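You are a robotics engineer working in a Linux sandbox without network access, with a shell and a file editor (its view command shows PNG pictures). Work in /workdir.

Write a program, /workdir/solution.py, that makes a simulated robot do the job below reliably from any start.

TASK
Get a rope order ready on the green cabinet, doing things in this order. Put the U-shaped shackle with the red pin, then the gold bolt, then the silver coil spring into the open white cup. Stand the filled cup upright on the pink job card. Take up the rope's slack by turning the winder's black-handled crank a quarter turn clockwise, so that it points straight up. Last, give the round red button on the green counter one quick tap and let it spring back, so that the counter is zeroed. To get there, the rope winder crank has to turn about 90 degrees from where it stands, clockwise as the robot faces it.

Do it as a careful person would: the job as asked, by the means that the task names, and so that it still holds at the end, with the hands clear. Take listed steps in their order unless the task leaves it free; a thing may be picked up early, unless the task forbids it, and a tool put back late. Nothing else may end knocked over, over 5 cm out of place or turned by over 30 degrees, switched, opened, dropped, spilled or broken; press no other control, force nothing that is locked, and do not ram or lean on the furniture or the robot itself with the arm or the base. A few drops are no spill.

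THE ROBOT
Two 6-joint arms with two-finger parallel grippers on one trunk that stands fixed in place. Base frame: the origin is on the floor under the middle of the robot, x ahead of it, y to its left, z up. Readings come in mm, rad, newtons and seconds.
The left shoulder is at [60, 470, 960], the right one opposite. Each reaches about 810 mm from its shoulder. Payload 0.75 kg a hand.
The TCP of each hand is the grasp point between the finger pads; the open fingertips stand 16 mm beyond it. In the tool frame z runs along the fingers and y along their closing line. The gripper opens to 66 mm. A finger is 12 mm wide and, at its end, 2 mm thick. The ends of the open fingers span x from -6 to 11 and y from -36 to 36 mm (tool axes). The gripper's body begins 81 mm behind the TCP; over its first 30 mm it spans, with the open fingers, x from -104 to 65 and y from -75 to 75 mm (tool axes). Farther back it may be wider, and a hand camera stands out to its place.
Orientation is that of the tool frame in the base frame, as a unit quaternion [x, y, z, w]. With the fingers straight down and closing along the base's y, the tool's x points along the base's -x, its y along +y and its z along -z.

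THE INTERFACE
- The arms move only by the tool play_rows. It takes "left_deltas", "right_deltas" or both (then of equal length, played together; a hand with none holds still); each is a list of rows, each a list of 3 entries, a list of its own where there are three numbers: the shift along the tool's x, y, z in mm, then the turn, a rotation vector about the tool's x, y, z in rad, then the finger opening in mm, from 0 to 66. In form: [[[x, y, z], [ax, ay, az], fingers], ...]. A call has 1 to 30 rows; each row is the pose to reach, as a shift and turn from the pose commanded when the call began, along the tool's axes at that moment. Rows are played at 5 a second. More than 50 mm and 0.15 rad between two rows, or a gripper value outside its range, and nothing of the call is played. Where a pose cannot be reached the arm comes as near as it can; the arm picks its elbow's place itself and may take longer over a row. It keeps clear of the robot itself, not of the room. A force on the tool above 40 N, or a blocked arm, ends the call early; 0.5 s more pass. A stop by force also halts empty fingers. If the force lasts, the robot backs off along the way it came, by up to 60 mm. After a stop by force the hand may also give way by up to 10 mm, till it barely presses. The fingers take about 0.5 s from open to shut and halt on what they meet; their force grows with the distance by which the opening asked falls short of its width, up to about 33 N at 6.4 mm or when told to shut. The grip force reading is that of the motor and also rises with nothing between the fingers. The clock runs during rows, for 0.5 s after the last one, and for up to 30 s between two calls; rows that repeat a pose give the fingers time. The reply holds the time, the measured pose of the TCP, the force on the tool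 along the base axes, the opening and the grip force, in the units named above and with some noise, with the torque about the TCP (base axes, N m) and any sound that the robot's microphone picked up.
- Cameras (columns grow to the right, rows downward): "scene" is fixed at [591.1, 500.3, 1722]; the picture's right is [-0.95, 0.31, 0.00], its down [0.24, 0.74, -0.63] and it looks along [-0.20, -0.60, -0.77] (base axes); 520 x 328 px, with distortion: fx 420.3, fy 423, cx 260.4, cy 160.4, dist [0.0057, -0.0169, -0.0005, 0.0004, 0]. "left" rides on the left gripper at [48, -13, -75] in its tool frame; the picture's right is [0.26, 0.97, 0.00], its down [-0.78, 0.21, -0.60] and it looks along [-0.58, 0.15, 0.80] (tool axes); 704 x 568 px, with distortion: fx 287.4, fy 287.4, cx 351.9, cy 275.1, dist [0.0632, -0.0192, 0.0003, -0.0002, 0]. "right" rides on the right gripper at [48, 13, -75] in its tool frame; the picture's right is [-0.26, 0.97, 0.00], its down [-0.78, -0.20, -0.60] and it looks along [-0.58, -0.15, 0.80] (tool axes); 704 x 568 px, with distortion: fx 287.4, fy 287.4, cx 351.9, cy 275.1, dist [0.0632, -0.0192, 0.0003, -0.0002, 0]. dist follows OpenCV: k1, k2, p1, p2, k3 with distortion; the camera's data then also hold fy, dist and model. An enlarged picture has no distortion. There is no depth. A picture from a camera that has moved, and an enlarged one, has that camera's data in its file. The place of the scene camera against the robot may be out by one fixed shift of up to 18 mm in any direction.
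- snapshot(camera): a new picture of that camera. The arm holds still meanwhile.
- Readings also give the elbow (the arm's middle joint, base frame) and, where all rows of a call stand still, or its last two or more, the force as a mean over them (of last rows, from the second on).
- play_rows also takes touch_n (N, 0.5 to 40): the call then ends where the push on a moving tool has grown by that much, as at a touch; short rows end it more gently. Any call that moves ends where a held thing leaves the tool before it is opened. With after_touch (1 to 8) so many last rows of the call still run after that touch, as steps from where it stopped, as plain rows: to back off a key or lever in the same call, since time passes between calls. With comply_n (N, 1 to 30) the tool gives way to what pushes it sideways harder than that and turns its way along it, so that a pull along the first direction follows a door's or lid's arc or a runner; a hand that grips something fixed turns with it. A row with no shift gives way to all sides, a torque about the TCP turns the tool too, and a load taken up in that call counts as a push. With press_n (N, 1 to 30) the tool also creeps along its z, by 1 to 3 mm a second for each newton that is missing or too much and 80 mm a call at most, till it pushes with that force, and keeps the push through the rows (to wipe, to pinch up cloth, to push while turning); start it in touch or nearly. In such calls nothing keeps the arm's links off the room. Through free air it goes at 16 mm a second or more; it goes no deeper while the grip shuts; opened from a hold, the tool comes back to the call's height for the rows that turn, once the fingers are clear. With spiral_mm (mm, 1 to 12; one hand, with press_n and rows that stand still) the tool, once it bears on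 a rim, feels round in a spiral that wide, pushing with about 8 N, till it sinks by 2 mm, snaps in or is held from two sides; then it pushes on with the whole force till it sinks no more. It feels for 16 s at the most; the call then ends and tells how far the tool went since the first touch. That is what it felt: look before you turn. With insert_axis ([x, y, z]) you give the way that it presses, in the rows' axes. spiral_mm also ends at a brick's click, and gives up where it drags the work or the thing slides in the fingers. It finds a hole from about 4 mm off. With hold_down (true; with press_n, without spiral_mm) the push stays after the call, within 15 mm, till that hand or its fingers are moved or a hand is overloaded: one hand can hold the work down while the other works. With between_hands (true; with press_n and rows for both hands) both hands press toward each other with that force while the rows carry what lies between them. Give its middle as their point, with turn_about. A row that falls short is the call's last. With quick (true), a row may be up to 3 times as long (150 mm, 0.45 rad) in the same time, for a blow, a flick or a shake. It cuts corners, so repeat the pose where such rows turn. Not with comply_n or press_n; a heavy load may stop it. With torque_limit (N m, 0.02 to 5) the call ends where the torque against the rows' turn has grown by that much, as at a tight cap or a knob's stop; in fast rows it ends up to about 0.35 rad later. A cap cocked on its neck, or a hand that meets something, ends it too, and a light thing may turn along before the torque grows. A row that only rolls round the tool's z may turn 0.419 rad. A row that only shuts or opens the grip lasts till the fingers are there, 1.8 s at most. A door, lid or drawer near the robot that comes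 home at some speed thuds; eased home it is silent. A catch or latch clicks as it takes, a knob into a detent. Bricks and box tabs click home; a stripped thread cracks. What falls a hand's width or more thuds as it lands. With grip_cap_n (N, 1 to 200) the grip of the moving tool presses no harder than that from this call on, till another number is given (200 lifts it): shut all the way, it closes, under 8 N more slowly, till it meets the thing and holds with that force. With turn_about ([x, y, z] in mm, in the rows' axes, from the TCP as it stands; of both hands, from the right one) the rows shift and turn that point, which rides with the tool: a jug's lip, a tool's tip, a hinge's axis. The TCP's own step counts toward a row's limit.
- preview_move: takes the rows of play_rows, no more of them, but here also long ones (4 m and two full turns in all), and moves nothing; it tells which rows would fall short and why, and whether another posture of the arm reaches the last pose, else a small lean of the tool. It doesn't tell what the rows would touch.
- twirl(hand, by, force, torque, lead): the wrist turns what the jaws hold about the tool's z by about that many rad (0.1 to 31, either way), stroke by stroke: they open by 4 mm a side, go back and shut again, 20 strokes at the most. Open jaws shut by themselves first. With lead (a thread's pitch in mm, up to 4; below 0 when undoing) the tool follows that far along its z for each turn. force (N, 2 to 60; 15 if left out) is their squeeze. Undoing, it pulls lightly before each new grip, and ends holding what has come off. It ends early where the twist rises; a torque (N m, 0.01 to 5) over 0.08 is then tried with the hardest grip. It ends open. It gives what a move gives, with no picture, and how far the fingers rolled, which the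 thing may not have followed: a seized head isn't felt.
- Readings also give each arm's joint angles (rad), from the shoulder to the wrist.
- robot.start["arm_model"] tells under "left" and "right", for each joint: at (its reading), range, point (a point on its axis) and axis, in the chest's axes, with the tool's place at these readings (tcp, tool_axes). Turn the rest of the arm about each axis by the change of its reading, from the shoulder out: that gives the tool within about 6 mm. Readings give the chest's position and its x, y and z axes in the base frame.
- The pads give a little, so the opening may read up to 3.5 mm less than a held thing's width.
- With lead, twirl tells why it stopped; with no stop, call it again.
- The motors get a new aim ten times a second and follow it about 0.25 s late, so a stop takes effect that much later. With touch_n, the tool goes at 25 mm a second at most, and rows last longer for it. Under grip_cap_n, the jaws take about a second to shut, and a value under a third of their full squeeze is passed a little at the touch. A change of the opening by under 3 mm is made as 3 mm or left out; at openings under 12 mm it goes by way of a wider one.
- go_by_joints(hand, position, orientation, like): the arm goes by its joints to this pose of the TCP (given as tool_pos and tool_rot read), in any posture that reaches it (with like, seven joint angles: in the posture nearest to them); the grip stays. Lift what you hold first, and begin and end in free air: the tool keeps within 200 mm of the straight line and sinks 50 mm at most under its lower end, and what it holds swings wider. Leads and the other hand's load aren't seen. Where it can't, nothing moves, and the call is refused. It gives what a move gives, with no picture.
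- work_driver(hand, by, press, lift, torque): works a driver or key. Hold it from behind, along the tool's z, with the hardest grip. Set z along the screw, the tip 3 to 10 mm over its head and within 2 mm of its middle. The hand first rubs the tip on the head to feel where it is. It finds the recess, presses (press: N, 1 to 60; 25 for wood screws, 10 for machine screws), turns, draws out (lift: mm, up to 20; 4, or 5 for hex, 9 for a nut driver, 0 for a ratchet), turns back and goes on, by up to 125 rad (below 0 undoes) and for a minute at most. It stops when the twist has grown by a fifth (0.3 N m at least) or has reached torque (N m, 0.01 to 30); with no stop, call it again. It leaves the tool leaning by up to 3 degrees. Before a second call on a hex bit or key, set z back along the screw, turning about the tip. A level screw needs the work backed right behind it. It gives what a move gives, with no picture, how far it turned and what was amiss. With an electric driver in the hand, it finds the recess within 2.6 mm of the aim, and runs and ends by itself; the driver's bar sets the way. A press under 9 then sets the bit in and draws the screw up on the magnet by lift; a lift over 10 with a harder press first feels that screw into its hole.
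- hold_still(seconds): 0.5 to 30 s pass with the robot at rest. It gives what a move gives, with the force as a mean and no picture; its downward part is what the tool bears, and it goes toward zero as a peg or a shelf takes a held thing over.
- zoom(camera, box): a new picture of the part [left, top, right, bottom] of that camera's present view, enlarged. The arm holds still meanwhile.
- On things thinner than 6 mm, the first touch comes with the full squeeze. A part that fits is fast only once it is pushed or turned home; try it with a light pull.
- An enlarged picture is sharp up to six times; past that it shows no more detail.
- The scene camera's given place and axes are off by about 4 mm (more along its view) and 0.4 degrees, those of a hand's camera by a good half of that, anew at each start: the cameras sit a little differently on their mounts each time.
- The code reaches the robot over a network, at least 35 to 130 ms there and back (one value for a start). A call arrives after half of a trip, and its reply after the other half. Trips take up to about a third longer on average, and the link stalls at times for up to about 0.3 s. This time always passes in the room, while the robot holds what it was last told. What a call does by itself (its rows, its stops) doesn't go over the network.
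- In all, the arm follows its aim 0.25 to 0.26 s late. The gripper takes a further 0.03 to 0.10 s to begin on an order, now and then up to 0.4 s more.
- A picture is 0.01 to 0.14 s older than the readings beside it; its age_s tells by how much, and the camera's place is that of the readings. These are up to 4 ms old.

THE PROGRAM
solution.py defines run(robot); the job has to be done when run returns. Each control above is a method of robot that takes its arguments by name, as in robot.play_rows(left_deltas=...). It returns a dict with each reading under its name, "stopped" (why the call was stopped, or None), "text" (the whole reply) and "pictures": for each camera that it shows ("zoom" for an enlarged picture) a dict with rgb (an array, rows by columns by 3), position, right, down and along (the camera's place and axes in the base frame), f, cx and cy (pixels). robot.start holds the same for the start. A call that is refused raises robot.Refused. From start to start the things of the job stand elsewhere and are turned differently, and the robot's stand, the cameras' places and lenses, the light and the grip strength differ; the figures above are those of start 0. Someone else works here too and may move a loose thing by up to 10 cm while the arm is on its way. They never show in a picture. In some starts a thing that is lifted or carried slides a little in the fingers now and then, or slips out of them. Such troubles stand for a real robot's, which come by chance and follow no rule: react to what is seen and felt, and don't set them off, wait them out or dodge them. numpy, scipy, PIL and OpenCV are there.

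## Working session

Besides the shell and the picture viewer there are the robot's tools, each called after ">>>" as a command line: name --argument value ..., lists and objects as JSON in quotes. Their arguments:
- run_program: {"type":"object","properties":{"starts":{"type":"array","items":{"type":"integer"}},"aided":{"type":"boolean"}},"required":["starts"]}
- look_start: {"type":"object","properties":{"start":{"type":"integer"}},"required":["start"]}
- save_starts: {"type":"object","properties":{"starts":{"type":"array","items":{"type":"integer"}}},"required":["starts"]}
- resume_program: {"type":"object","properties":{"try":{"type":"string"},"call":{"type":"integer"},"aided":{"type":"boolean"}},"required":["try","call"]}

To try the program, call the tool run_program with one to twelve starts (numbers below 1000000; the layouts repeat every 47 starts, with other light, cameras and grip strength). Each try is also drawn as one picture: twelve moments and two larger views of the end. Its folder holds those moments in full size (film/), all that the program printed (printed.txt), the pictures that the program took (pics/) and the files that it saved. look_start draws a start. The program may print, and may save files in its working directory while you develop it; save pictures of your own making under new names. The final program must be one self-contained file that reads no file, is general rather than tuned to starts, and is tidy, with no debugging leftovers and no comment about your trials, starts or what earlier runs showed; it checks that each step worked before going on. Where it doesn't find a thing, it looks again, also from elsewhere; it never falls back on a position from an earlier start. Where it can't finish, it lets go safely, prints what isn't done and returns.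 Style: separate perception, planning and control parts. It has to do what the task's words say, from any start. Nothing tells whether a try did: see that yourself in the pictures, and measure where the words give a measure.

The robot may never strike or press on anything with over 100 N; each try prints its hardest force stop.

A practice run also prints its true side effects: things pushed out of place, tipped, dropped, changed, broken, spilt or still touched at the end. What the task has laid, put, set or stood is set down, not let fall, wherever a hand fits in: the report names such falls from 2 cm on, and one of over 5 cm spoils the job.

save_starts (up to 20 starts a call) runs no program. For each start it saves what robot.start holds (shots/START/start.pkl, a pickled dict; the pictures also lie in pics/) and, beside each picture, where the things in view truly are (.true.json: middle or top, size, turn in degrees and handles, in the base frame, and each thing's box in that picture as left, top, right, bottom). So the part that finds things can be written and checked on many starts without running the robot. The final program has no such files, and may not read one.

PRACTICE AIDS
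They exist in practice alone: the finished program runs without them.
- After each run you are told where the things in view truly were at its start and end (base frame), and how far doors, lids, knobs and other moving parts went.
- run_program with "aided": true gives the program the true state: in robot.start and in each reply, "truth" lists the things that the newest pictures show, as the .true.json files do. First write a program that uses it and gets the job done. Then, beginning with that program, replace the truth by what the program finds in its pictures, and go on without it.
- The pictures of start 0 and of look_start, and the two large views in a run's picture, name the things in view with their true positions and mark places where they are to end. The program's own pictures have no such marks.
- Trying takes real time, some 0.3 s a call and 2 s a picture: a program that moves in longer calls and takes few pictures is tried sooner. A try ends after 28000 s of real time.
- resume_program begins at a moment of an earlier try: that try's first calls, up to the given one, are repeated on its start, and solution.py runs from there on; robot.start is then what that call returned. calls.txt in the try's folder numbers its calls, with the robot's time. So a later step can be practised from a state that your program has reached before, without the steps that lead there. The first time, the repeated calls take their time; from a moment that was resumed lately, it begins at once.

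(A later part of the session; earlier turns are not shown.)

```bash
cd /workdir; cat src/25_things.py src/30_plan.py
```

```text
# ======================================================================================
# Perception: the loose things
# ======================================================================================
def cone(height, foot, top):
    return np.vstack([Rod((0, 0, 0), Z * 0.01, foot).outline(), Rod(Z * height, Z * (height - 0.01), top).outline()])


@dataclass(eq=False, repr=False)
class Kind:
    """A kind of thing. Its own frame has x along it and the origin on the surface under its middle."""
    name: str
    colour: str
    outline: np.ndarray         # corners of the convex part that has this colour
    rods: tuple = ()            # its whole body: start, end, radius
    round: bool = False
    telling: float = 1.0        # the less this is, the smaller the part of it that tells it from all else


SHACKLE = Kind('shackle', 'red', Rod((-24.5, -26, 6), (-24.5, 26, 6), 5.5).outline(),
               (((-24.5, -26, 6), (-24.5, 26, 6), 6), ((-20, -17, 5), (14, -17, 5), 5),
                ((-20, 17, 5), (14, 17, 5), 5), ((14, -17, 5), (26, -6, 5), 5), ((14, 17, 5), (26, 6, 5), 5)))
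BOLT = Kind('bolt', 'gold', Rod((-31, 0, 8), (31, 0, 8), 6).outline(),
            (((-32, 0, 9), (32, 0, 9), 10),))
SPRING = Kind('spring', 'silver', Rod((-26, 0, 10.5), (26, 0, 10.5), 7.5).outline(),
              (((-28, 0, 10), (28, 0, 10), 10),))
CUP = Kind('cup', 'white', cone(60, 50, 55), (((0, 0, 0), (0, 0, 60), 55),), True)
FILTER = Kind('oil filter', 'white', cone(72, 37, 35), (((0, 0, 0), (0, 0, 76), 39),), True)
CARD = Kind('card', 'pink', grid((-63.5, 63.5), (-38, 38), [1.5]), telling=0.2)
# Errors of a thing's place: well known, to be looked at again, and no longer there.
KNOWN, DOUBTFUL, LOST = 13.0, 25.0, 100.0


@dataclass(eq=False)
class Thing:
    kind: Kind
    pos: np.ndarray
    yaw: float = 0.0
    seen: float = 1.0           # the share of it that was in view
    error: float = 0.0          # how far off its place may be

    def placed(self, points):
        return np.array(points, float) @ about(2, self.yaw).T + self.pos

    def solids(self):
        return [Rod(*self.placed([start, end]), radius) for start, end, radius in self.kind.rods]


def colour_masks(view):
    """For each colour, the pixels that have it and those that plainly do not."""
    red, blue, light = np.moveaxis(view.tint, -1, 0)
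    neutral = np.abs(red - 0.03) < 0.12
    masks = {'red': (red > 0.55) & (blue < 0.25) & (blue > -0.3) & (light > -1.9),
             'gold': (red > -0.03) & (red < 0.6) & (blue < -0.22) & (light > -1.2),
             'pink': (red > 0.09) & (red < 0.6) & (red + 2 * blue > 0.62) & (blue > 0.18) & (light > -0.9)}
    masks['silver'] = neutral & ~masks['pink'] & (cv2.GaussianBlur(blue, (0, 0), 1.2) > 0.05) & (light > -1.3)
    masks = {name: (mask, ~mask) for name, mask in masks.items()}
    masks['gold'] = (masks['gold'][0], (light < 0.12) | (blue > 0.03))
    coloured = ((np.abs(red) > 0.2) | (blue < -0.08)) & (light > -0.45) & ~masks['red'][0]
    coloured |= view.table_green() | masks['pink'][0]
    masks['white'] = (neutral & ~masks['pink'][0] & (blue > 0.07) & (light > -0.6), coloured)
    return masks


class Finder:
    """Finds things in a view by fitting their outlines to the pixels of their colour."""
    # By colour: the least share of the outline that has it, and of the margin that shows the top or the card.
    NEEDED = {'red': (0.7, 0.3), 'gold': (0.7, 0.35), 'silver': (0.68, 0.5), 'pink': (0.86, 0.15), 'white': (0.82, 0.1)}

    def __init__(self, view, hidden):
        self.view, self.masks = view, colour_masks(view)
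        self.free = view.valid & ~view.cover([s.outline() for s in WINDER] + hidden, 3)
        self.bare = (view.cover([grid((-175, 220), (-445, 320), (TOP, TOP + 15))], 0)
                     & ~view.cover([PLATE.outline(), FLANGES.outline()], 2))
        self.ground = view.table_green() | self.masks['pink'][0]

    def evidence(self, kind, others):
        """1 where a pixel has the thing's colour, -1 where it plainly has not, else 0; and the pixels in view."""
        in_view = self.free & ~self.view.cover([s.outline() for other in others for s in other.solids()], 2)
        own, other = self.masks[kind.colour]
        if kind.colour == 'silver':
            in_view &= self.bare
        return np.where(in_view, own * 1.0 - (other & ~own), 0).astype(np.float32), in_view

    def outline(self, thing):
        return cv2.convexHull(self.view.project(thing.placed(thing.kind.outline)).astype(np.float32))[:, 0]

    def silhouette(self, thing, image, margin=0):
        """An image's values inside the thing's outline, or in a margin round it; and the outline's area."""
        hull = self.outline(thing)
        low = np.clip(hull.min(0) - margin - 1, 0, self.view.size).astype(int)
        high = np.clip(hull.max(0) + margin + 2, 0, self.view.size).astype(int)
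        window = image[low[1]:high[1], low[0]:high[0]]
        mask = np.zeros(window.shape, np.uint8)
        if mask.size:
            cv2.fillConvexPoly(mask, ((hull - low) * 8).astype(np.int32), 1, cv2.LINE_8, 3)
            if margin:
                mask = cv2.dilate(mask, np.ones((2 * margin + 1,) * 2, np.uint8)) - mask
        return window[mask > 0], max(cv2.contourArea(hull), 1)

    def seeds(self, kind, evidence):
        """The places on the top that show most of the colour."""
        xs, ys = np.arange(-177, 205, 3.0), np.arange(-447, 316, 3.0)
        cells = grid(xs, ys, [TOP + kind.outline[:, 2].mean()]).reshape(len(xs), len(ys), 3)
        width = np.ptp(kind.outline[:, :2], axis=0).min() / 3
        shown = self.view.sample(evidence > 0, self.view.project(cells))
        score = cv2.GaussianBlur(shown, (0, 0), 0.4 * width) - 0.6 * cv2.GaussianBlur(shown, (0, 0), width)
        peaks = (score == ndimage.maximum_filter(score, int(width) + 9)) & (score > 0.12)
        return cells[peaks][np.argsort(-score[peaks])[:5]]

    def fit(self, kind, seed, yaws, evidence):
        """The thing's best fitting pose near a seed, beginning with the best of these yaws."""
        middle = kind.outline.mean(0) * [1, 1, 0]

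        def posed(p):
            return Thing(kind, at_height(p, TOP) - about(2, p[2] / 30) @ middle, p[2] / 30)

        def score(p):
            return self.silhouette(posed(p), evidence)[0].sum()

        pose = max((np.r_[seed[:2], 30 * yaw] for yaw in yaws), key=score)
        ways = [way for way in grid((-1, 0, 1), (-1, 0, 1), [0] if kind.round else (-1, 0, 1)) if 0 < way @ way < 3]
        best = score(pose)
        for step in (8, 4, 2, 1, 0.5):
            for _ in range(8):
                scores = [score(pose + step * way) for way in ways]
                if max(scores) <= best:
                    break
                pose, best = pose + step * ways[np.argmax(scores)], max(scores)
        return self.turn_shackle(posed(pose)) if kind is SHACKLE else posed(pose)

    def turn_shackle(self, shackle):
        """Choose the side of the pin on which the silver bow lies."""
        other = Thing(SHACKLE, shackle.placed([-49, 0, 0]), shackle.yaw + np.pi)
        bow = np.vstack([np.linspace(start, end, 12) for start, end, _ in SHACKLE.rods[1:]])
        silver = np.where(self.free, (self.masks['silver'][0] & self.bare) * 2 - 1, 0)
        return max((shackle, other), key=lambda t: self.view.sample(silver, self.view.project(t.placed(bow))[None]).sum())

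    def support(self, thing, evidence):
        """The share of the outline that shows as an edge of the colour, in the direction where it is least."""
        hull = self.outline(thing)
        hull = np.vstack([hull, hull[:1]])
        run = np.r_[0, np.cumsum(norm(np.diff(hull, axis=0)))]
        points = np.stack([np.interp(np.linspace(0, run[-1], 81), run, c) for c in hull.T], 1)
        middles, normals = (points[1:] + points[:-1]) / 2, unit(np.diff(points, axis=0)) @ [[0, -1], [1, 0]]
        inner, outer = self.view.sample(evidence, middles + (3 + run[-1] / 150) * np.stack([-normals, normals]))
        normals = normals[(inner > 0) & (outer < 0)]
        return np.linalg.eigvalsh(normals.T @ normals / len(middles))[0]

    def rate(self, thing, evidence, in_view):
        """How well a fitted thing matches, 0 for not at all. Also sets how much of it is seen, and its error."""
        inside, area = self.silhouette(thing, evidence)
        margin = int(np.sqrt(area) / 6) + 3
        around, ground = (self.silhouette(thing, image, margin)[0] for image in (evidence, self.ground))
        hits, ray = (inside > 0).sum(), self.view.pos - thing.pos
        thing.seen = min(self.silhouette(thing, in_view)[0].sum() / area, 1)
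        blur = ray @ ray / ray[2] / 150
        thing.error = blur + self.view.doubt + 4 * (1 - thing.seen) + 0.2 / max(self.support(thing, evidence), 0.005)
        if hits < max(50, 0.4 * thing.seen * area) or thing.seen < 0.2 * thing.kind.telling or not 0 < blur < 9:
            return 0
        fill, spill = hits / np.count_nonzero(inside), (around > 0).sum() / max(np.count_nonzero(around), 1)
        enough = np.greater((fill, ground.mean()), self.NEEDED[thing.kind.colour]).all()
        return (fill - 2 * spill) * np.sqrt(thing.seen) * (enough and spill < 0.16 and CABINET.distance(thing.pos) < 5)

    def find(self, kind, others, hint=None):
        """The best match for a kind of thing, or None. `others` are the known things, `hint` is its last pose."""
        evidence, in_view = self.evidence(kind, others)
        yaws = [0] if kind.round else np.arange(0, np.pi, 0.3)
        things = [self.fit(kind, seed, yaws, evidence) for seed in self.seeds(kind, evidence)]
        if hint and things:
            things.append(self.fit(kind, hint.placed(kind.outline.mean(0)), [hint.yaw], evidence))
        rates = [self.rate(thing, evidence, in_view) for thing in things]
        return things[np.argmax(rates)] if any(rates) else None

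    def rules_out(self, thing, others):
        """Whether the place of a thing is plainly in view, and empty."""
        inside, area = self.silhouette(thing, self.evidence(thing.kind, others)[0])
        return (inside < 0).sum() > 0.6 * area > 100 and thing.error < 6


def shows_in_cup(view, kind, cup):
    """Whether a part shows in the cup: by its colour, or the spring by its coils."""
    steps = np.arange(-60, 60, 0.5)
    pixels = view.project((cup.pos + grid(steps, steps, [25])).reshape(len(steps), len(steps), 3))
    mouth = view.sample(view.valid & view.cover([Rod(cup.pos + 59 * Z, cup.pos + 60 * Z, 48).outline()], 0), pixels) > 0.99
    red, blue, light = np.moveaxis(view.sample(view.tint, pixels), -1, 0)
    if kind is not SPRING:
        own = (red > 0.55) & (blue > -0.3) if kind is SHACKLE else (red > 0) & (red < 0.7) & (blue < -0.45)
        print('   in cup', kind.name, np.count_nonzero(own & mouth & (light > -1.9)) / 4)
        return np.count_nonzero(own & mouth & (light > -1.9)) / 4 > 100
    plain = ndimage.binary_erosion(mouth & (red < 0.3) & (blue > -0.2), iterations=3)
    rippled = plain & (np.abs(light - cv2.GaussianBlur(light, (0, 0), 3)) > 0.06)
    print('   in cup', kind.name, '%.2f' % ndimage.gaussian_filter(1.0 * rippled, 13).max())
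    return ndimage.gaussian_filter(1.0 * rippled, 13).max() > 0.35


def counter_zeros(view):
    """How many noughts the counter shows: each encloses a tall hole. It reads zero with two."""
    ys, zs = np.arange(222, 150, -0.5), np.arange(989, 959, -0.5)
    display = view.sample(view.rgb[..., 1], view.project(grid([-2], ys, zs).reshape(len(ys), len(zs), 3)))
    holes = ndimage.find_objects(ndimage.label(display > np.percentile(display, [5, 70]).mean())[0])
    return sum(10 < (up.stop - up.start) / 2 < 18 and (across.stop - across.start) / 2 < 10 for across, up in holes)


def crank_angle(view, expected):
    """The angle, near the expected one, at which the crank's black handle shows; or None."""
    def contrast(angle):
        handle = [crank_solids(angle)[1].outline()]
        inside, around = view.cover(handle, 0), view.cover(handle, 7)
        if not inside.any() or view.valid[inside].mean() < 0.8:
            return 0
        return light[around & ~inside & view.valid].mean() - light[inside & view.valid].mean()

    light = np.clip(view.tint[..., 2], -1.4, -0.1)
    candidates = expected + np.radians(np.arange(-30, 31))
    contrasts = [contrast(angle) for angle in candidates]
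    print('   crank', np.degrees(candidates[np.argmax(contrasts)]), '%.2f' % max(contrasts))
    return candidates[np.argmax(contrasts)] if max(contrasts) > 0.4 else None


def crank_solids(angle):
    """The crank's arm and its handle. The angle is 0 with the handle on the left and grows clockwise."""
    end = PIVOT + CRANK_RADIUS * about(0, angle) @ Y
    return [Rod(PIVOT - 4 * X, end - 4 * X, 9), Rod(end - 80 * X, end - 10 * X, 11)]


class World:
    """What is known of the crank and of the things that lie on the top."""

    def __init__(self):
        self.lying = [CUP, FILTER, SHACKLE, BOLT, CARD, SPRING]
        self.things, self.in_sight = {}, set()
        self.crank = 0.0

    def others(self, *kinds):
        return [thing for kind, thing in self.things.items() if kind not in kinds and thing.error < LOST]

    def solids(self, *without):
        fixed = [FLANGES, PLATE] + WINDER + SURROUNDINGS + ([] if 'crank' in without else crank_solids(self.crank))
        return fixed + [solid for thing in self.others(*without) for solid in thing.solids()]

    def remove(self, kind):
        """A thing no longer lies on the top."""
        self.lying.remove(kind)
        del self.things[kind]

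    def add(self, kind, place):
        """A thing has come to lie about here."""
        self.lying.insert(0 if kind is CUP else len(self.lying), kind)
        self.things[kind] = Thing(kind, at_height(place, TOP), error=DOUBTFUL)

    def update(self, view, hidden):
        """Take in a view; `hidden` holds the corners of what the hand carries."""
        finder = Finder(view, hidden + [solid.outline() for solid in crank_solids(self.crank)])
        self.in_sight = set()
        for kind in self.lying:
            old = self.things.get(kind)
            new = finder.find(kind, self.others(kind), old)
            if old and new and old.error < LOST and norm(new.pos - old.pos) < old.error + new.error + 2:
                self.things[kind] = new if new.error < 1.5 * old.error + 1 else old
            elif new and new.seen > kind.telling * (0.55 if old else 0.75):
                self.things[kind] = new
            else:
                if old and finder.rules_out(old, self.others(kind)):
                    old.error = LOST
                continue
            self.in_sight.add(kind)


# ======================================================================================
# Planning
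# ======================================================================================
DOWN = np.diag([-1.0, 1.0, -1.0])
NO_LOAD = np.zeros((0, 4))
# Balls (x, y, z, radius) round the gripper's body in the tool frame, with some room to spare.
BODY = np.array([(0, y, -90, 28) for y in range(-60, 61, 20)]
                + [(-88, 0, -117, 38), (-52, 0, -117, 38), (52, 0, -84, 28), (25, 0, -100, 30)]
                + [(0, 0, z, 44) for z in (-130, -165, -200)], float)


def tool_axes(yaw, pitch=0.0, roll=0.0, spin=0.0):
    """Fingers down, leaning by pitch toward yaw and by roll to its left, and spun about their own axis."""
    return about(2, yaw) @ about(0, roll) @ about(1, -np.asarray(pitch)) @ about(2, spin) @ DOWN


def finger_points(opening, places=(16, 11, 5, -3, -12, -22, -34, -48, -64), outer_edges=False):
    """Points on the surface of both fingers at these places along the tool's z, as balls of no size."""
    sections = np.stack([np.interp(places, FINGER[::-1, 0], c) for c in FINGER[::-1].T], 1)
    points = []
    for section, side in itertools.product(sections, (1, -1)):
        corners = finger_corners(section, side, opening)
        points += [corners[1::2]] if outer_edges else [corners, (corners[:2] + corners[2:]) / 2]
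    return np.pad(np.vstack(points), ((0, 0), (0, 1)))


class Planner:
    """Reach and clearance of one arm among the given solids. A load is a set of balls in the tool frame."""

    def __init__(self, calibration, solids, load=NO_LOAD):
        self.calibration, self.solids, self.load = calibration, solids, load
        kin = calibration.kin
        self.shoulder = kin.shoulder + calibration.state[6:9]
        self.low = np.maximum(kin.low + 0.12, [-1.9, -1.2, 0.5, -2.2, 0.25, -2.9])
        self.high = np.minimum(kin.high - 0.10, [1.9, 1.2, 2.75, 2.2, 2.2, 2.9])

    def joints(self, pos, rot):
        return self.calibration.joints(pos, rot)

    def bearing(self, point):
        offset = point - self.shoulder
        return np.arctan2(offset[1], offset[0])

    def in_reach(self, q):
        return ((q > self.low) & (q < self.high)).all(-1)

    def strain(self, q):
        """A cost that grows near the ends of the joints, the straight elbow and the straight wrist."""
        near = np.maximum(1 - np.minimum(q - self.low, self.high - q) / [0.3, 0.2, 0.3, 0.9, 0.4, 0.4], 0)
        return (near ** 2).sum(-1) + (np.maximum(1.15 - q[..., 2], 0) / 0.35) ** 2

    def clearance(self, q, opening, on_top=False):
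        """Least distance to anything for joint angles (n, 6); on_top lets fingers and load touch the top."""
        elbow, wrist, pos, rot = self.calibration.links(q)
        points = finger_points(opening)
        balls = np.vstack([points, self.load, BODY])
        arm = [wrist + share * (elbow - wrist) for share in np.linspace(0.15, 1, 7)]
        centres = np.concatenate([np.einsum('nij,kj->nki', rot, balls[:, :3]) + pos[:, None], np.stack(arm, 1)], 1)
        radii = np.r_[balls[:, 3], np.full(len(arm), 48.0)]
        gaps = CABINET.distance(centres) - radii
        if on_top:
            gaps[:, :len(points) + len(self.load)] = np.inf
        for solid in self.solids:
            gaps = np.minimum(gaps, solid.distance(centres) - radii)
        return gaps.min(1)

    def choose(self, stages, cost, opening, wanted, least, on_top=False):
        """Index of the best of n candidates, each with joint angles for some stages (stages, n, 6).

        Clearance under `wanted` costs extra and under `least` rules a candidate out. Gives (None, inf) for none.
        """
        cost = np.where(self.in_reach(stages).all(0), cost + self.strain(stages).max(0), np.inf)
        order = np.argsort(cost)[:np.isfinite(cost).sum()]
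        best = (None, np.inf)
        for batch in np.array_split(order, len(order) // 40 + 1):
            if not len(batch) or cost[batch[0]] >= best[1]:
                break
            gap = np.min([self.clearance(q[batch], opening, on_top) for q in stages], 0)
            total = np.where(gap >= least, cost[batch] + 3 * np.maximum(1 - gap / wanted, 0) ** 2, np.inf)
            if total.min() < best[1]:
                best = (batch[total.argmin()], total.min())
        return best

    def sweep(self, *corners):
        """Joint angles in small steps along straight joint-space lines."""
        path = [corners[0][None]]
        for a, b in zip(corners, corners[1:]):
            steps = int(np.abs((b - a) * [3, 3, 2, 1, 1, 1]).max() / 0.08) + 1
            path.append(np.linspace(a, b, steps + 1)[1:])
        return np.vstack(path)

    def route(self, start, goal, opening):
        """The shortest clear way between two postures, lifting and drawing back as needed, or None."""
        def escapes(q):
            pos, rot = self.calibration.tool(q)
            back = -heading(self.bearing(pos))
            shifts = np.array([up * Z + out * back for up in (0, 30, 70, 130, 200) for out in (0, 60, 130, 220)])
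            postures = self.joints(pos + shifts, rot)
            return [q] + list(postures[1:][self.in_reach(postures[1:])])

        def length(corners):
            return norm(np.diff(self.calibration.tool(np.array(corners))[0], axis=0) * [1, 1, 1.5]).sum()

        ends = self.clearance(np.array([start, goal]), opening)
        ways = sorted(([start, a, b, goal] for a in escapes(start) for b in escapes(goal)), key=length)
        for margin in (25, 12, 4):
            for corners in ways[:150]:
                path = self.sweep(*corners)
                pos = self.calibration.tool(path)[0]
                needed = np.minimum(np.minimum(ends[0] + 0.2 * norm(pos - pos[0]), ends[1] + 0.2 * norm(pos - pos[-1]))
                                    - 3, margin)
                if (self.clearance(path, opening) >= needed).all():
                    return path
        return None

    def look_at(self, target, distance, now, opening, pitch=0.15, side=0.0):
        """A posture that points the fingers at a target from about this far, or None."""
        yaw, lean, spin, far = grid(self.bearing(target) + np.radians(np.arange(-60, 61, 15)),
                                    np.radians(np.arange(-8, 75, 8)), np.radians([-30, 0, 30]),
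                                    distance * np.array([0.85, 1, 1.25, 1.6, 2.1])).T
        rot = tool_axes(yaw, lean, spin=spin)
        q = self.joints(target - far[:, None] * rot[..., 2], rot)
        cost = (2 * (lean - pitch) ** 2 + (yaw - self.bearing(target) - side) ** 2 + spin ** 2
                + 2 * np.log(far / distance) ** 2 + 0.02 * ((q - now) ** 2).sum(1))
        index, _ = self.choose(q[None], cost, opening, 40, 22)
        return None if index is None else q[index]

    def rest_near(self, place, opening):
        """A posture with the hand drawn in and hanging as near to a place as it can, or None."""
        yaw, out, z = grid(np.radians(np.arange(-60, 81, 10)), [200, 240, 280, 330], [1110, 1150]).T
        pos = at_height(self.shoulder, 0) + out[:, None] * heading(yaw) + z[:, None] * Z
        q = self.joints(pos, tool_axes(yaw))
        index, _ = self.choose(q[None], (norm(pos - place) / 150) ** 2, opening, 50, 25)
        return None if index is None else q[index]
```

```bash
cd /workdir; cat src/35_moves.py src/40_control.py; cat dev/build.sh dev/hook.py
```

```text
@dataclass
class Hold:
    """How a part is held, and how it goes into the cup."""
    place: float                # where along the part the fingers take it,
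    height: float               # and how high
    width: float
    opening: float              # of the fingers as they come
    let_go: float               # how much they open to let go
    bed: float                  # how high over the cup's floor it is let go, on the parts before it
    aside: float                # how far beside the cup's middle


HOLDS = {SHACKLE: Hold(4, 5, 46, 66, 4.5, 2, 0), BOLT: Hold(0, 8, 18, 42, 8, 10, 12),
         SPRING: Hold(0, 10, 18, 42, 8, 13, -13)}
CUP_FLOOR, CUP_RIM, CUP_BORE = TOP + 3, TOP + 60, 49.5
FILL_HOVER = 40.0
PINCH_OPENING = 24.0
CARRY = 30 * Z
CRANK_OPENING, CRANK_HOVER = 50.0, 85.0


def balls_of(thing):
    """Balls that fill a thing."""
    if thing.kind is CUP:
        ring = heading(np.linspace(0, 2 * np.pi, 16, endpoint=False))
        rings = [np.c_[thing.pos + radius * ring + height * Z, np.full(16, 10)] for radius, height in ((42, 10), (46, 52))]
        return np.vstack(rings + [np.r_[thing.pos + 25 * Z, 25]])
    return np.vstack([np.c_[np.linspace(*thing.placed([start, end]), 9)[1:-1], np.full(7, radius)]
                      for start, end, radius in thing.kind.rods])


def angles(*degrees):
    return np.radians(degrees)


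def best_of(planner, stages, cost, opening, wanted, least):
    """Index and cost of the best candidate; each stage holds one pose of every candidate."""
    q = np.stack([planner.joints(stage.pos, stage.rot) for stage in stages])
    return planner.choose(q, cost, opening, wanted, least, on_top=True)


def plan_grasp(planner, part, now):
    """A pose and an opening for taking a part off the top, and the part's balls in the hand; or None."""
    hold = HOLDS[part.kind]
    flip, skew, pitch, roll, slide, gap = grid(
        (0, np.pi), angles(0, -12, 12, -24, 24), angles(*range(-50, 51, 10)), angles(0, -10, 10, -20, 20),
        (0, -9, 9), (-0.5, 5) if hold.height > 8 else [-0.5]).T
    rot = tool_axes(part.yaw + flip + skew, pitch, roll)
    pos = part.placed([hold.place, 0, 0]) + slide[:, None] * heading(part.yaw) - rot @ (TIP - hold.height * Z)
    cost = ((pitch / 0.55) ** 2 + (roll / 0.25) ** 2 + (skew / 0.27) ** 2 + (slide / 12) ** 2 + 0.3 * (gap > 0)
            + 0.15 * planner.joints(pos, rot)[:, 5] ** 2 + 0.5 * (1 - rot[:, :, 0] @ now[:, 0]))
    for opening in (hold.opening, hold.opening - 8):
        tips = np.vstack([finger_corners(FINGER[0], side, opening) for side in (1, -1)])
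        pos[:, 2] = TOP + gap - (rot[:, 2] @ tips.T).min(1)
        poses = Pose(pos, rot)
        index, _ = best_of(planner, [poses, poses.back(25), poses.back(60)], cost, opening, 8, 2)
        if index is not None:
            aligned = Thing(part.kind, part.pos, part.yaw + skew[index])
            load = poses[index].local(balls_of(aligned))
            load[:, 1] -= load[:, 1].mean()
            return poses[index], opening, load
    return None


def plan_filling(planner, cup, hold, last):
    """Poses with the load just over the rim and as deep in the cup as the fingers fit, or None.

    The load comes to lie alongside the part that went in with the tool's axes `last`, if there is one.
    """
    turn, pitch, roll, ahead = grid(angles(*range(-165, 166, 15)), angles(*range(-25, 26, 5)), angles(0, -7, 7, -14, 14),
                                    (-8, -4, 0, 4, 8, 12, 16)).T
    bearing, opening = planner.bearing(cup.pos), hold.width + hold.let_go
    rot = tool_axes(bearing + turn, pitch, roll)
    middle = rot @ planner.load[:, :3].mean(0)
    pos = cup.pos + ahead[:, None] * heading(bearing) + hold.aside * rot[..., 1] - middle

    balls = np.vstack([finger_points(opening, np.arange(16, -66, -2), outer_edges=True), planner.load, BODY])
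    points, radii = np.einsum('nij,kj->nki', rot, balls[:, :3]), balls[:, 3]
    bottom = points[..., 2] - radii
    out = norm((points + pos[:, None] - cup.pos)[..., :2])
    on_wall = (out + radii > CUP_BORE - 5 * (radii > 0)) & (out - radii < 60)
    pos[:, 2] = (np.where(on_wall, CUP_RIM + 2, CUP_FLOOR + hold.bed) - bottom).max(1)
    drop = pos[:, 2] + middle[:, 2] - planner.load[:, 3].mean() - CUP_FLOOR

    inside = Pose(pos, rot)
    above = inside.shifted((CUP_RIM + 14 - pos[:, 2] - bottom.min(1))[:, None] * Z)
    cost = (pitch / 0.5) ** 2 + (roll / 0.4) ** 2 + (ahead / 25) ** 2 + 0.8 * turn ** 2 + (drop / 10) ** 2
    if last is not None:
        cost += 6 * (1 - rot[..., 1] @ last[:, 1])
    index, _ = best_of(planner, [inside, above, above.back(FILL_HOVER)], np.where(drop < 35, cost, np.inf), opening, 10, 3)
    return None if index is None else (above[index], inside[index])


def plan_pinch(planner, cup, goal):
    """Poses for taking the cup by its wall and for standing it at a goal, or None."""
    place, flip, pitch, swing = grid(angles(*range(0, 360, 10)), (1, -1), angles(*range(-60, 61, 10)),
                                     angles(0, -30, 30, -60, 60)).T
    rot = tool_axes(place + flip * np.pi / 2, pitch, flip / 12)
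    depth = 24 - 7 * np.abs(pitch)
    middle = cup.pos + (53.5 - depth / 24)[:, None] * heading(place) + (60 - depth / 2)[:, None] * Z
    take = Pose(middle - rot @ TIP + (depth / 2 / np.cos(pitch))[:, None] * rot[..., 2], rot)
    turn = about(2, planner.bearing(goal) - planner.bearing(cup.pos) + swing)
    stand = Pose(goal + np.einsum('nij,nj->ni', turn, take.pos - cup.pos), turn @ rot)
    spin = planner.joints(take.pos, take.rot)[:, 5]
    stages = [take, take.back(50), take.shifted(CARRY), stand, stand.back(50), stand.shifted(CARRY)]
    cost = (pitch / 0.5) ** 2 + 0.3 * swing ** 2 + 0.2 * spin ** 2
    index, _ = best_of(planner, stages, cost, PINCH_OPENING, 15, 4)
    return None if index is None else (take[index], stand[index])


def room_at(planner, places, radius):
    """How much room a round thing has at places on the top."""
    return np.min([solid.distance(places + height * Z) for solid in planner.solids for height in (3, 10, 60)], 0) - radius


def plan_spare_place(planner, card, near, radius):
    """A free place on the top, within easy reach, off the card and not far from a given one."""
    places = grid(np.arange(-150 + radius, 215 - radius, 8), np.arange(-425 + radius, 100, 8), [TOP])
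    room, reach = room_at(planner, places, radius), norm((places - planner.shoulder)[:, :2])
    off_card = Box((-63.5, 63.5), (-38, 38), (-1, 1)).distance((places - card.pos) @ about(2, card.yaw)) - radius
    wants = np.maximum([(reach - 545) / 30, (200 - reach) / 10, (40 - room) / 20, (12 - off_card) / 6], 0)
    return places[np.where(room > 6, (wants ** 2).sum(0) + norm(places - near) / 200, np.inf).argmin()]


def plan_place_on_card(planner, card):
    """The place nearest to the card's middle where the cup has room."""
    places = card.pos + grid(*[np.arange(-18, 19, 3)] * 2, [0])
    return places[(norm(places - card.pos) + 5 * np.maximum(6 - room_at(planner, places, 55), 0)).argmin()]


def plan_crank(planner, start, end):
    """The pose for holding the crank's handle at angle `start` that can follow it to `end`, and its cost."""
    slant, lean, flip = grid(angles(0, -20, 20, -40, 40, 180, 160, 200), angles(*range(15, 91, 15)), (0, np.pi)).T
    rot = about(0, start + slant - np.pi / 2) @ tool_axes(0.0, lean, spin=flip)
    middle = PIVOT + CRANK_RADIUS * about(0, start) @ Y - 50 * X
    hold = Pose(middle - rot @ (TIP - 14 * Z), rot)
    stages = [hold.turned(about(0, share * (end - start)), PIVOT) for share in np.linspace(0, 1, 7)]
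    stages += [stages[0].back(CRANK_HOVER), stages[-1].back(CRANK_HOVER)]
    q = np.stack([planner.joints(stage.pos, stage.rot) for stage in stages])
    swept = np.abs(np.diff(q[:7], axis=0)).sum(0)
    cost = 2 * np.sin(slant) ** 2 + (lean - 0.8) ** 2 + 0.1 * (swept ** 2).sum(1)
    index, cost = planner.choose(q, cost, CRANK_OPENING, 15, 5)
    return (None, cost) if index is None else (hold[index], cost)


def plan_tap(planner):
    """The pose at which the shut fingertips just touch the button, and its cost."""
    yaw, pitch, spin = grid(angles(*range(-45, 46, 15)), angles(*range(35, 81, 9)), angles(0, -45, 45, -90, 90)).T
    rot = tool_axes(yaw, pitch, spin=spin)
    tips = rot @ np.vstack([finger_corners(FINGER[0], side, 0) for side in (1, -1)]).T
    lead = np.exp(tips[:, 0] / 2)
    pos = BUTTON - np.einsum('nik,nk->ni', tips, lead / lead.sum(1, keepdims=True))
    pos[:, 0] = BUTTON[0] - tips[:, 0].max(1)
    poses = Pose(pos, rot)
    cost = 3 * (1 - rot[:, 0, 2]) + 0.3 * spin ** 2
    index, cost = best_of(planner, [poses, poses.shifted(-40 * X)], cost, 0, 14, 6)
    return (None, cost) if index is None else (poses[index], cost)


# ======================================================================================
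# Control
# ======================================================================================
class Trouble(Exception):
    """A step did not go as planned."""


class Arm:
    """One arm. Its joints stick, so commands lead the wanted angles by the lag that the joints show."""

    def __init__(self, robot, side):
        self.robot, self.side = robot, side
        self.kin = Kinematics(robot.start['arm_model'][side], np.array(robot.start['chest position']))
        self.read(robot.start)
        self.calibration = Calibration(self.kin, self.q, View(robot.start['pictures'][side]))
        self.command = self.kin.forward(self.q)
        self.command_known = False
        self.opening = WIDE_OPEN
        self.way = np.ones(6, int)
        self.learnt_lag = np.zeros((2, 6))
        self.load, self.least_width = NO_LOAD, -1.0
        self.way_out = None     # at close quarters: the pose to draw back to, and the opening that frees the fingers
        self.at_rest = True

    def read(self, reply):
        self.reply = reply
        self.q = self.kin.angles(reply[self.side + '_joint angles'])
        self.width = reply[self.side + '_grip_width']

    def pose(self):
        return Pose(*self.calibration.tool(self.q))

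    def solids(self):
        elbow, wrist, pos, _ = self.calibration.links(self.q)
        return [Rod(elbow, wrist, 55), Rod(wrist, pos, 90)]

    def load_corners(self):
        """Corners round each ball of what the hand carries, in the station frame."""
        corners = self.load[:, None, :3] + (self.load[:, None, 3:] + 1.5) * grid(*[(-1, 1)] * 3)
        return list(corners @ self.pose().rot.T + self.pose().pos)

    def lag(self, q, way):
        """Reading minus command for joints that last moved back (way 0) or forward (way 1)."""
        weight = 1.44 * np.sin(q[1] + self.kin.bend) + 2.33 * np.sin(q[1] + q[2])
        usual = np.radians([[0.15, max(weight - 1.2, 0.5), 0.9, 0.2, 0.3, 0.15], [-0.1, -0.05, 0.0, -0.1, -0.25, -0.1]])
        return (usual + self.learnt_lag)[way, range(6)]

    def commands(self, path):
        """Commanded joint angles that make the readings follow a path."""
        turning_point, commands = self.q, []
        for q in path:
            step = q - turning_point
            moves = np.where(self.way == 1, (step > 0) | (step < -0.002), (step < 0) | (step > 0.002))
            self.way = np.where(moves, step > 0, self.way).astype(int)
            turning_point = np.where(moves, q, turning_point)
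            commands.append(turning_point - self.lag(q, self.way))
        return np.array(commands)

    def poses(self, commands, speed):
        """Poses along commanded joint angles, one a row, at this speed in mm/s."""
        corners = np.vstack([self.kin.inverse(*self.command), commands])
        pos, rot = self.kin.forward(corners)
        turns = norm(to_rotvec(rot[1:] @ np.swapaxes(rot[:-1], 1, 2)))
        rows = np.r_[0, np.cumsum(np.maximum(norm(np.diff(pos, axis=0)), 330 * turns) * 5 / speed + 1e-6)]
        marks = np.linspace(0, rows[-1], int(np.ceil(rows[-1])) + 1)[1:]
        return list(zip(*self.kin.forward(np.stack([np.interp(marks, rows, c) for c in corners.T], 1))))

    def play(self, poses):
        """Play commanded poses; returns why the arm stopped early, or None."""
        for first in range(0, len(poses), 30):
            part, (pos, rot) = poses[first:first + 30], self.command
            rows = [[(rot.T @ (p - pos)).tolist(), to_rotvec(rot.T @ r).tolist(), float(self.opening)] for p, r in part]
            self.read(self.robot.play_rows(**{self.side + '_deltas': rows}))
            stopped, self.command = self.reply['stopped'], part[-1]
            if stopped:
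                self.command, self.command_known = self.kin.forward(self.q), False
            if self.width < self.least_width:
                raise Trouble('what was held slipped out of the fingers')
            if stopped:
                return stopped
        return None

    def take_bearings(self):
        """After a stop the commanded pose is only roughly known, so set it afresh. For free air only."""
        if not self.command_known:
            pos, rot = self.kin.forward(self.q - self.lag(self.q, self.way))
            self.read(self.robot.go_by_joints(hand=self.side, position=pos.tolist(),
                                              orientation=Rotation.from_matrix(rot).as_quat().tolist(),
                                              like=self.reply[self.side + '_joint angles']))
            self.command_known = not self.reply['stopped']
            self.command = (pos, rot) if self.command_known else self.kin.forward(self.q)

    def follow(self, path, speed=200, free=True):
        """Move along joint angles. Moves through free air also refine the lag.

        With the elbow nearly straight, friction alone can read as too much force; then the move is taken up again.
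        """
        start = self.q
        for tries_left in (2, 1, 0):
            commands = self.commands(path)
            stopped = self.play(self.poses(commands, speed))
            if not stopped:
                break
            if not (tries_left and 'force' in stopped and self.q[2] < 0.9):
                raise Trouble(stopped)
            path = path[norm(path - self.q).argmin():]
        if free and self.command_known:
            surprise = self.q - commands[-1] - self.lag(self.q, self.way)
            moved = np.abs(self.q - start) > 0.004
            self.learnt_lag[self.way, range(6)] += 0.6 * moved * np.clip(surprise, -0.012, 0.012)

    def slide(self, pose, speed=100, free=True):
        """Move straight to a pose."""
        here = self.pose()
        turn = to_rotvec(pose.rot @ here.rot.T)
        share = np.linspace(0, 1, int(max(norm(pose.pos - here.pos) / 8, norm(turn) / 0.04)) + 2)[1:, None]
        path = self.calibration.joints(here.pos + share * (pose.pos - here.pos), from_rotvec(share * turn) @ here.rot)
        self.follow(path, speed, free)

    def settle(self, pose):
        """Correct the arm, in free air, till it has this pose."""
        for _ in range(2):
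            if norm(self.pose().pos - pose.pos) > 2.5:
                self.slide(pose, 60)

    def stroke(self, poses):
        """Go through a few poses without a pause, a fifth of a second for each."""
        path = np.array([self.calibration.joints(pose.pos, pose.rot) for pose in poses])
        return self.play(list(zip(*self.kin.forward(self.commands(path)))))

    def draw_back(self):
        """Leave close quarters."""
        if self.way_out:
            (pose, opening), self.way_out = self.way_out, None
            if not len(self.load) and opening > self.width + 3:
                self.grip(opening, 2)
            self.slide(pose, free=False)

    def carry(self, load=NO_LOAD, least_width=-1.0):
        """Note what the hand carries, and the width under which it is gone; without arguments, nothing."""
        self.load, self.least_width = load, least_width

    def grip(self, opening, rows=1):
        self.opening = opening
        self.play([self.command] * rows)

    def look(self):
        """A view from the hand's camera, once the arm is at rest."""
        self.play([self.command])
        return self.calibration.level(self.robot.snapshot(camera=self.side)['pictures'][self.side], self.width)


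#!/bin/bash
# build.sh [experiment file] : sources + hook;  build.sh final : sources only
cd /workdir
if [ "$1" = final ]; then cat src/*.py > solution.py; else cat src/*.py $1 dev/hook.py > solution.py; fi
python3 -m py_compile solution.py

# ---- development hook
import pickle as _pk, traceback as _tb
_LOG=[]
class _Proxy:
    def __init__(s,r): s._r=r; s.start=r.start; s.Refused=r.Refused; s.n=0
    def __getattr__(s,name):
        f=getattr(s._r,name)
        def g(**k):
            r=f(**k); s.n+=1
            _LOG.append((s.n,name,k,{a:({c:{x:y for x,y in p.items() if x!='rgb'} for c,p in b.items()} if a=='pictures' else b) for a,b in r.items()}))
            if r.get('stopped'): print('   [call %d stopped: %s]'%(s.n,r['stopped'][:150]))
            for line in r.get('text','').split('\n'):
                if line.startswith('heard') : print('   [call %d: %s]'%(s.n,line[:150]))
            return r
        return g
_run=run
_VIEWS=[]; _N=[0]
def _things(w): return {k.name:(t.pos.copy(),float(t.yaw),float(t.error),float(t.seen)) for k,t in w.things.items()}
_level=Calibration.level
def _lv(self,picture,opening):
    v=_level(self,picture,opening); v.call=len(_LOG)-1; v.pic={x:y for x,y in picture.items() if x!='rgb'}; v.cal=self; return v
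Calibration.level=_lv
_balance=View.balance
def _bl(self,*a):
    self.table=_balance(self,*a); return self.table
View.balance=_bl
_update=World.update
def _up(self,view,hidden):
    d=dict(call=view.call,pic=view.pic,pos=view.pos,rot=view.rot,doubt=view.doubt,table=view.table,valid=np.packbits(view.valid),hidden=hidden,before=_things(self),lying=[k.name for k in self.lying],crank=self.crank,station=-view.cal.state[6:9])
    r=_update(self,view,hidden); d['after']=_things(self); d['in_sight']=[k.name for k in self.in_sight]; _VIEWS.append(d); return r
World.update=_up
def run(robot):
    np.set_printoptions(precision=1,suppress=True,linewidth=170)
    _LOG.append((0,'start',{},{a:({c:{x:y for x,y in p.items() if x!='rgb'} for c,p in b.items()} if a=='pictures' else b) for a,b in robot.start.items()}))
    try: _run(_Proxy(robot))
    finally: _pk.dump(_LOG,open('log.pkl','wb')); _pk.dump(_VIEWS,open('views.pkl','wb'))
```

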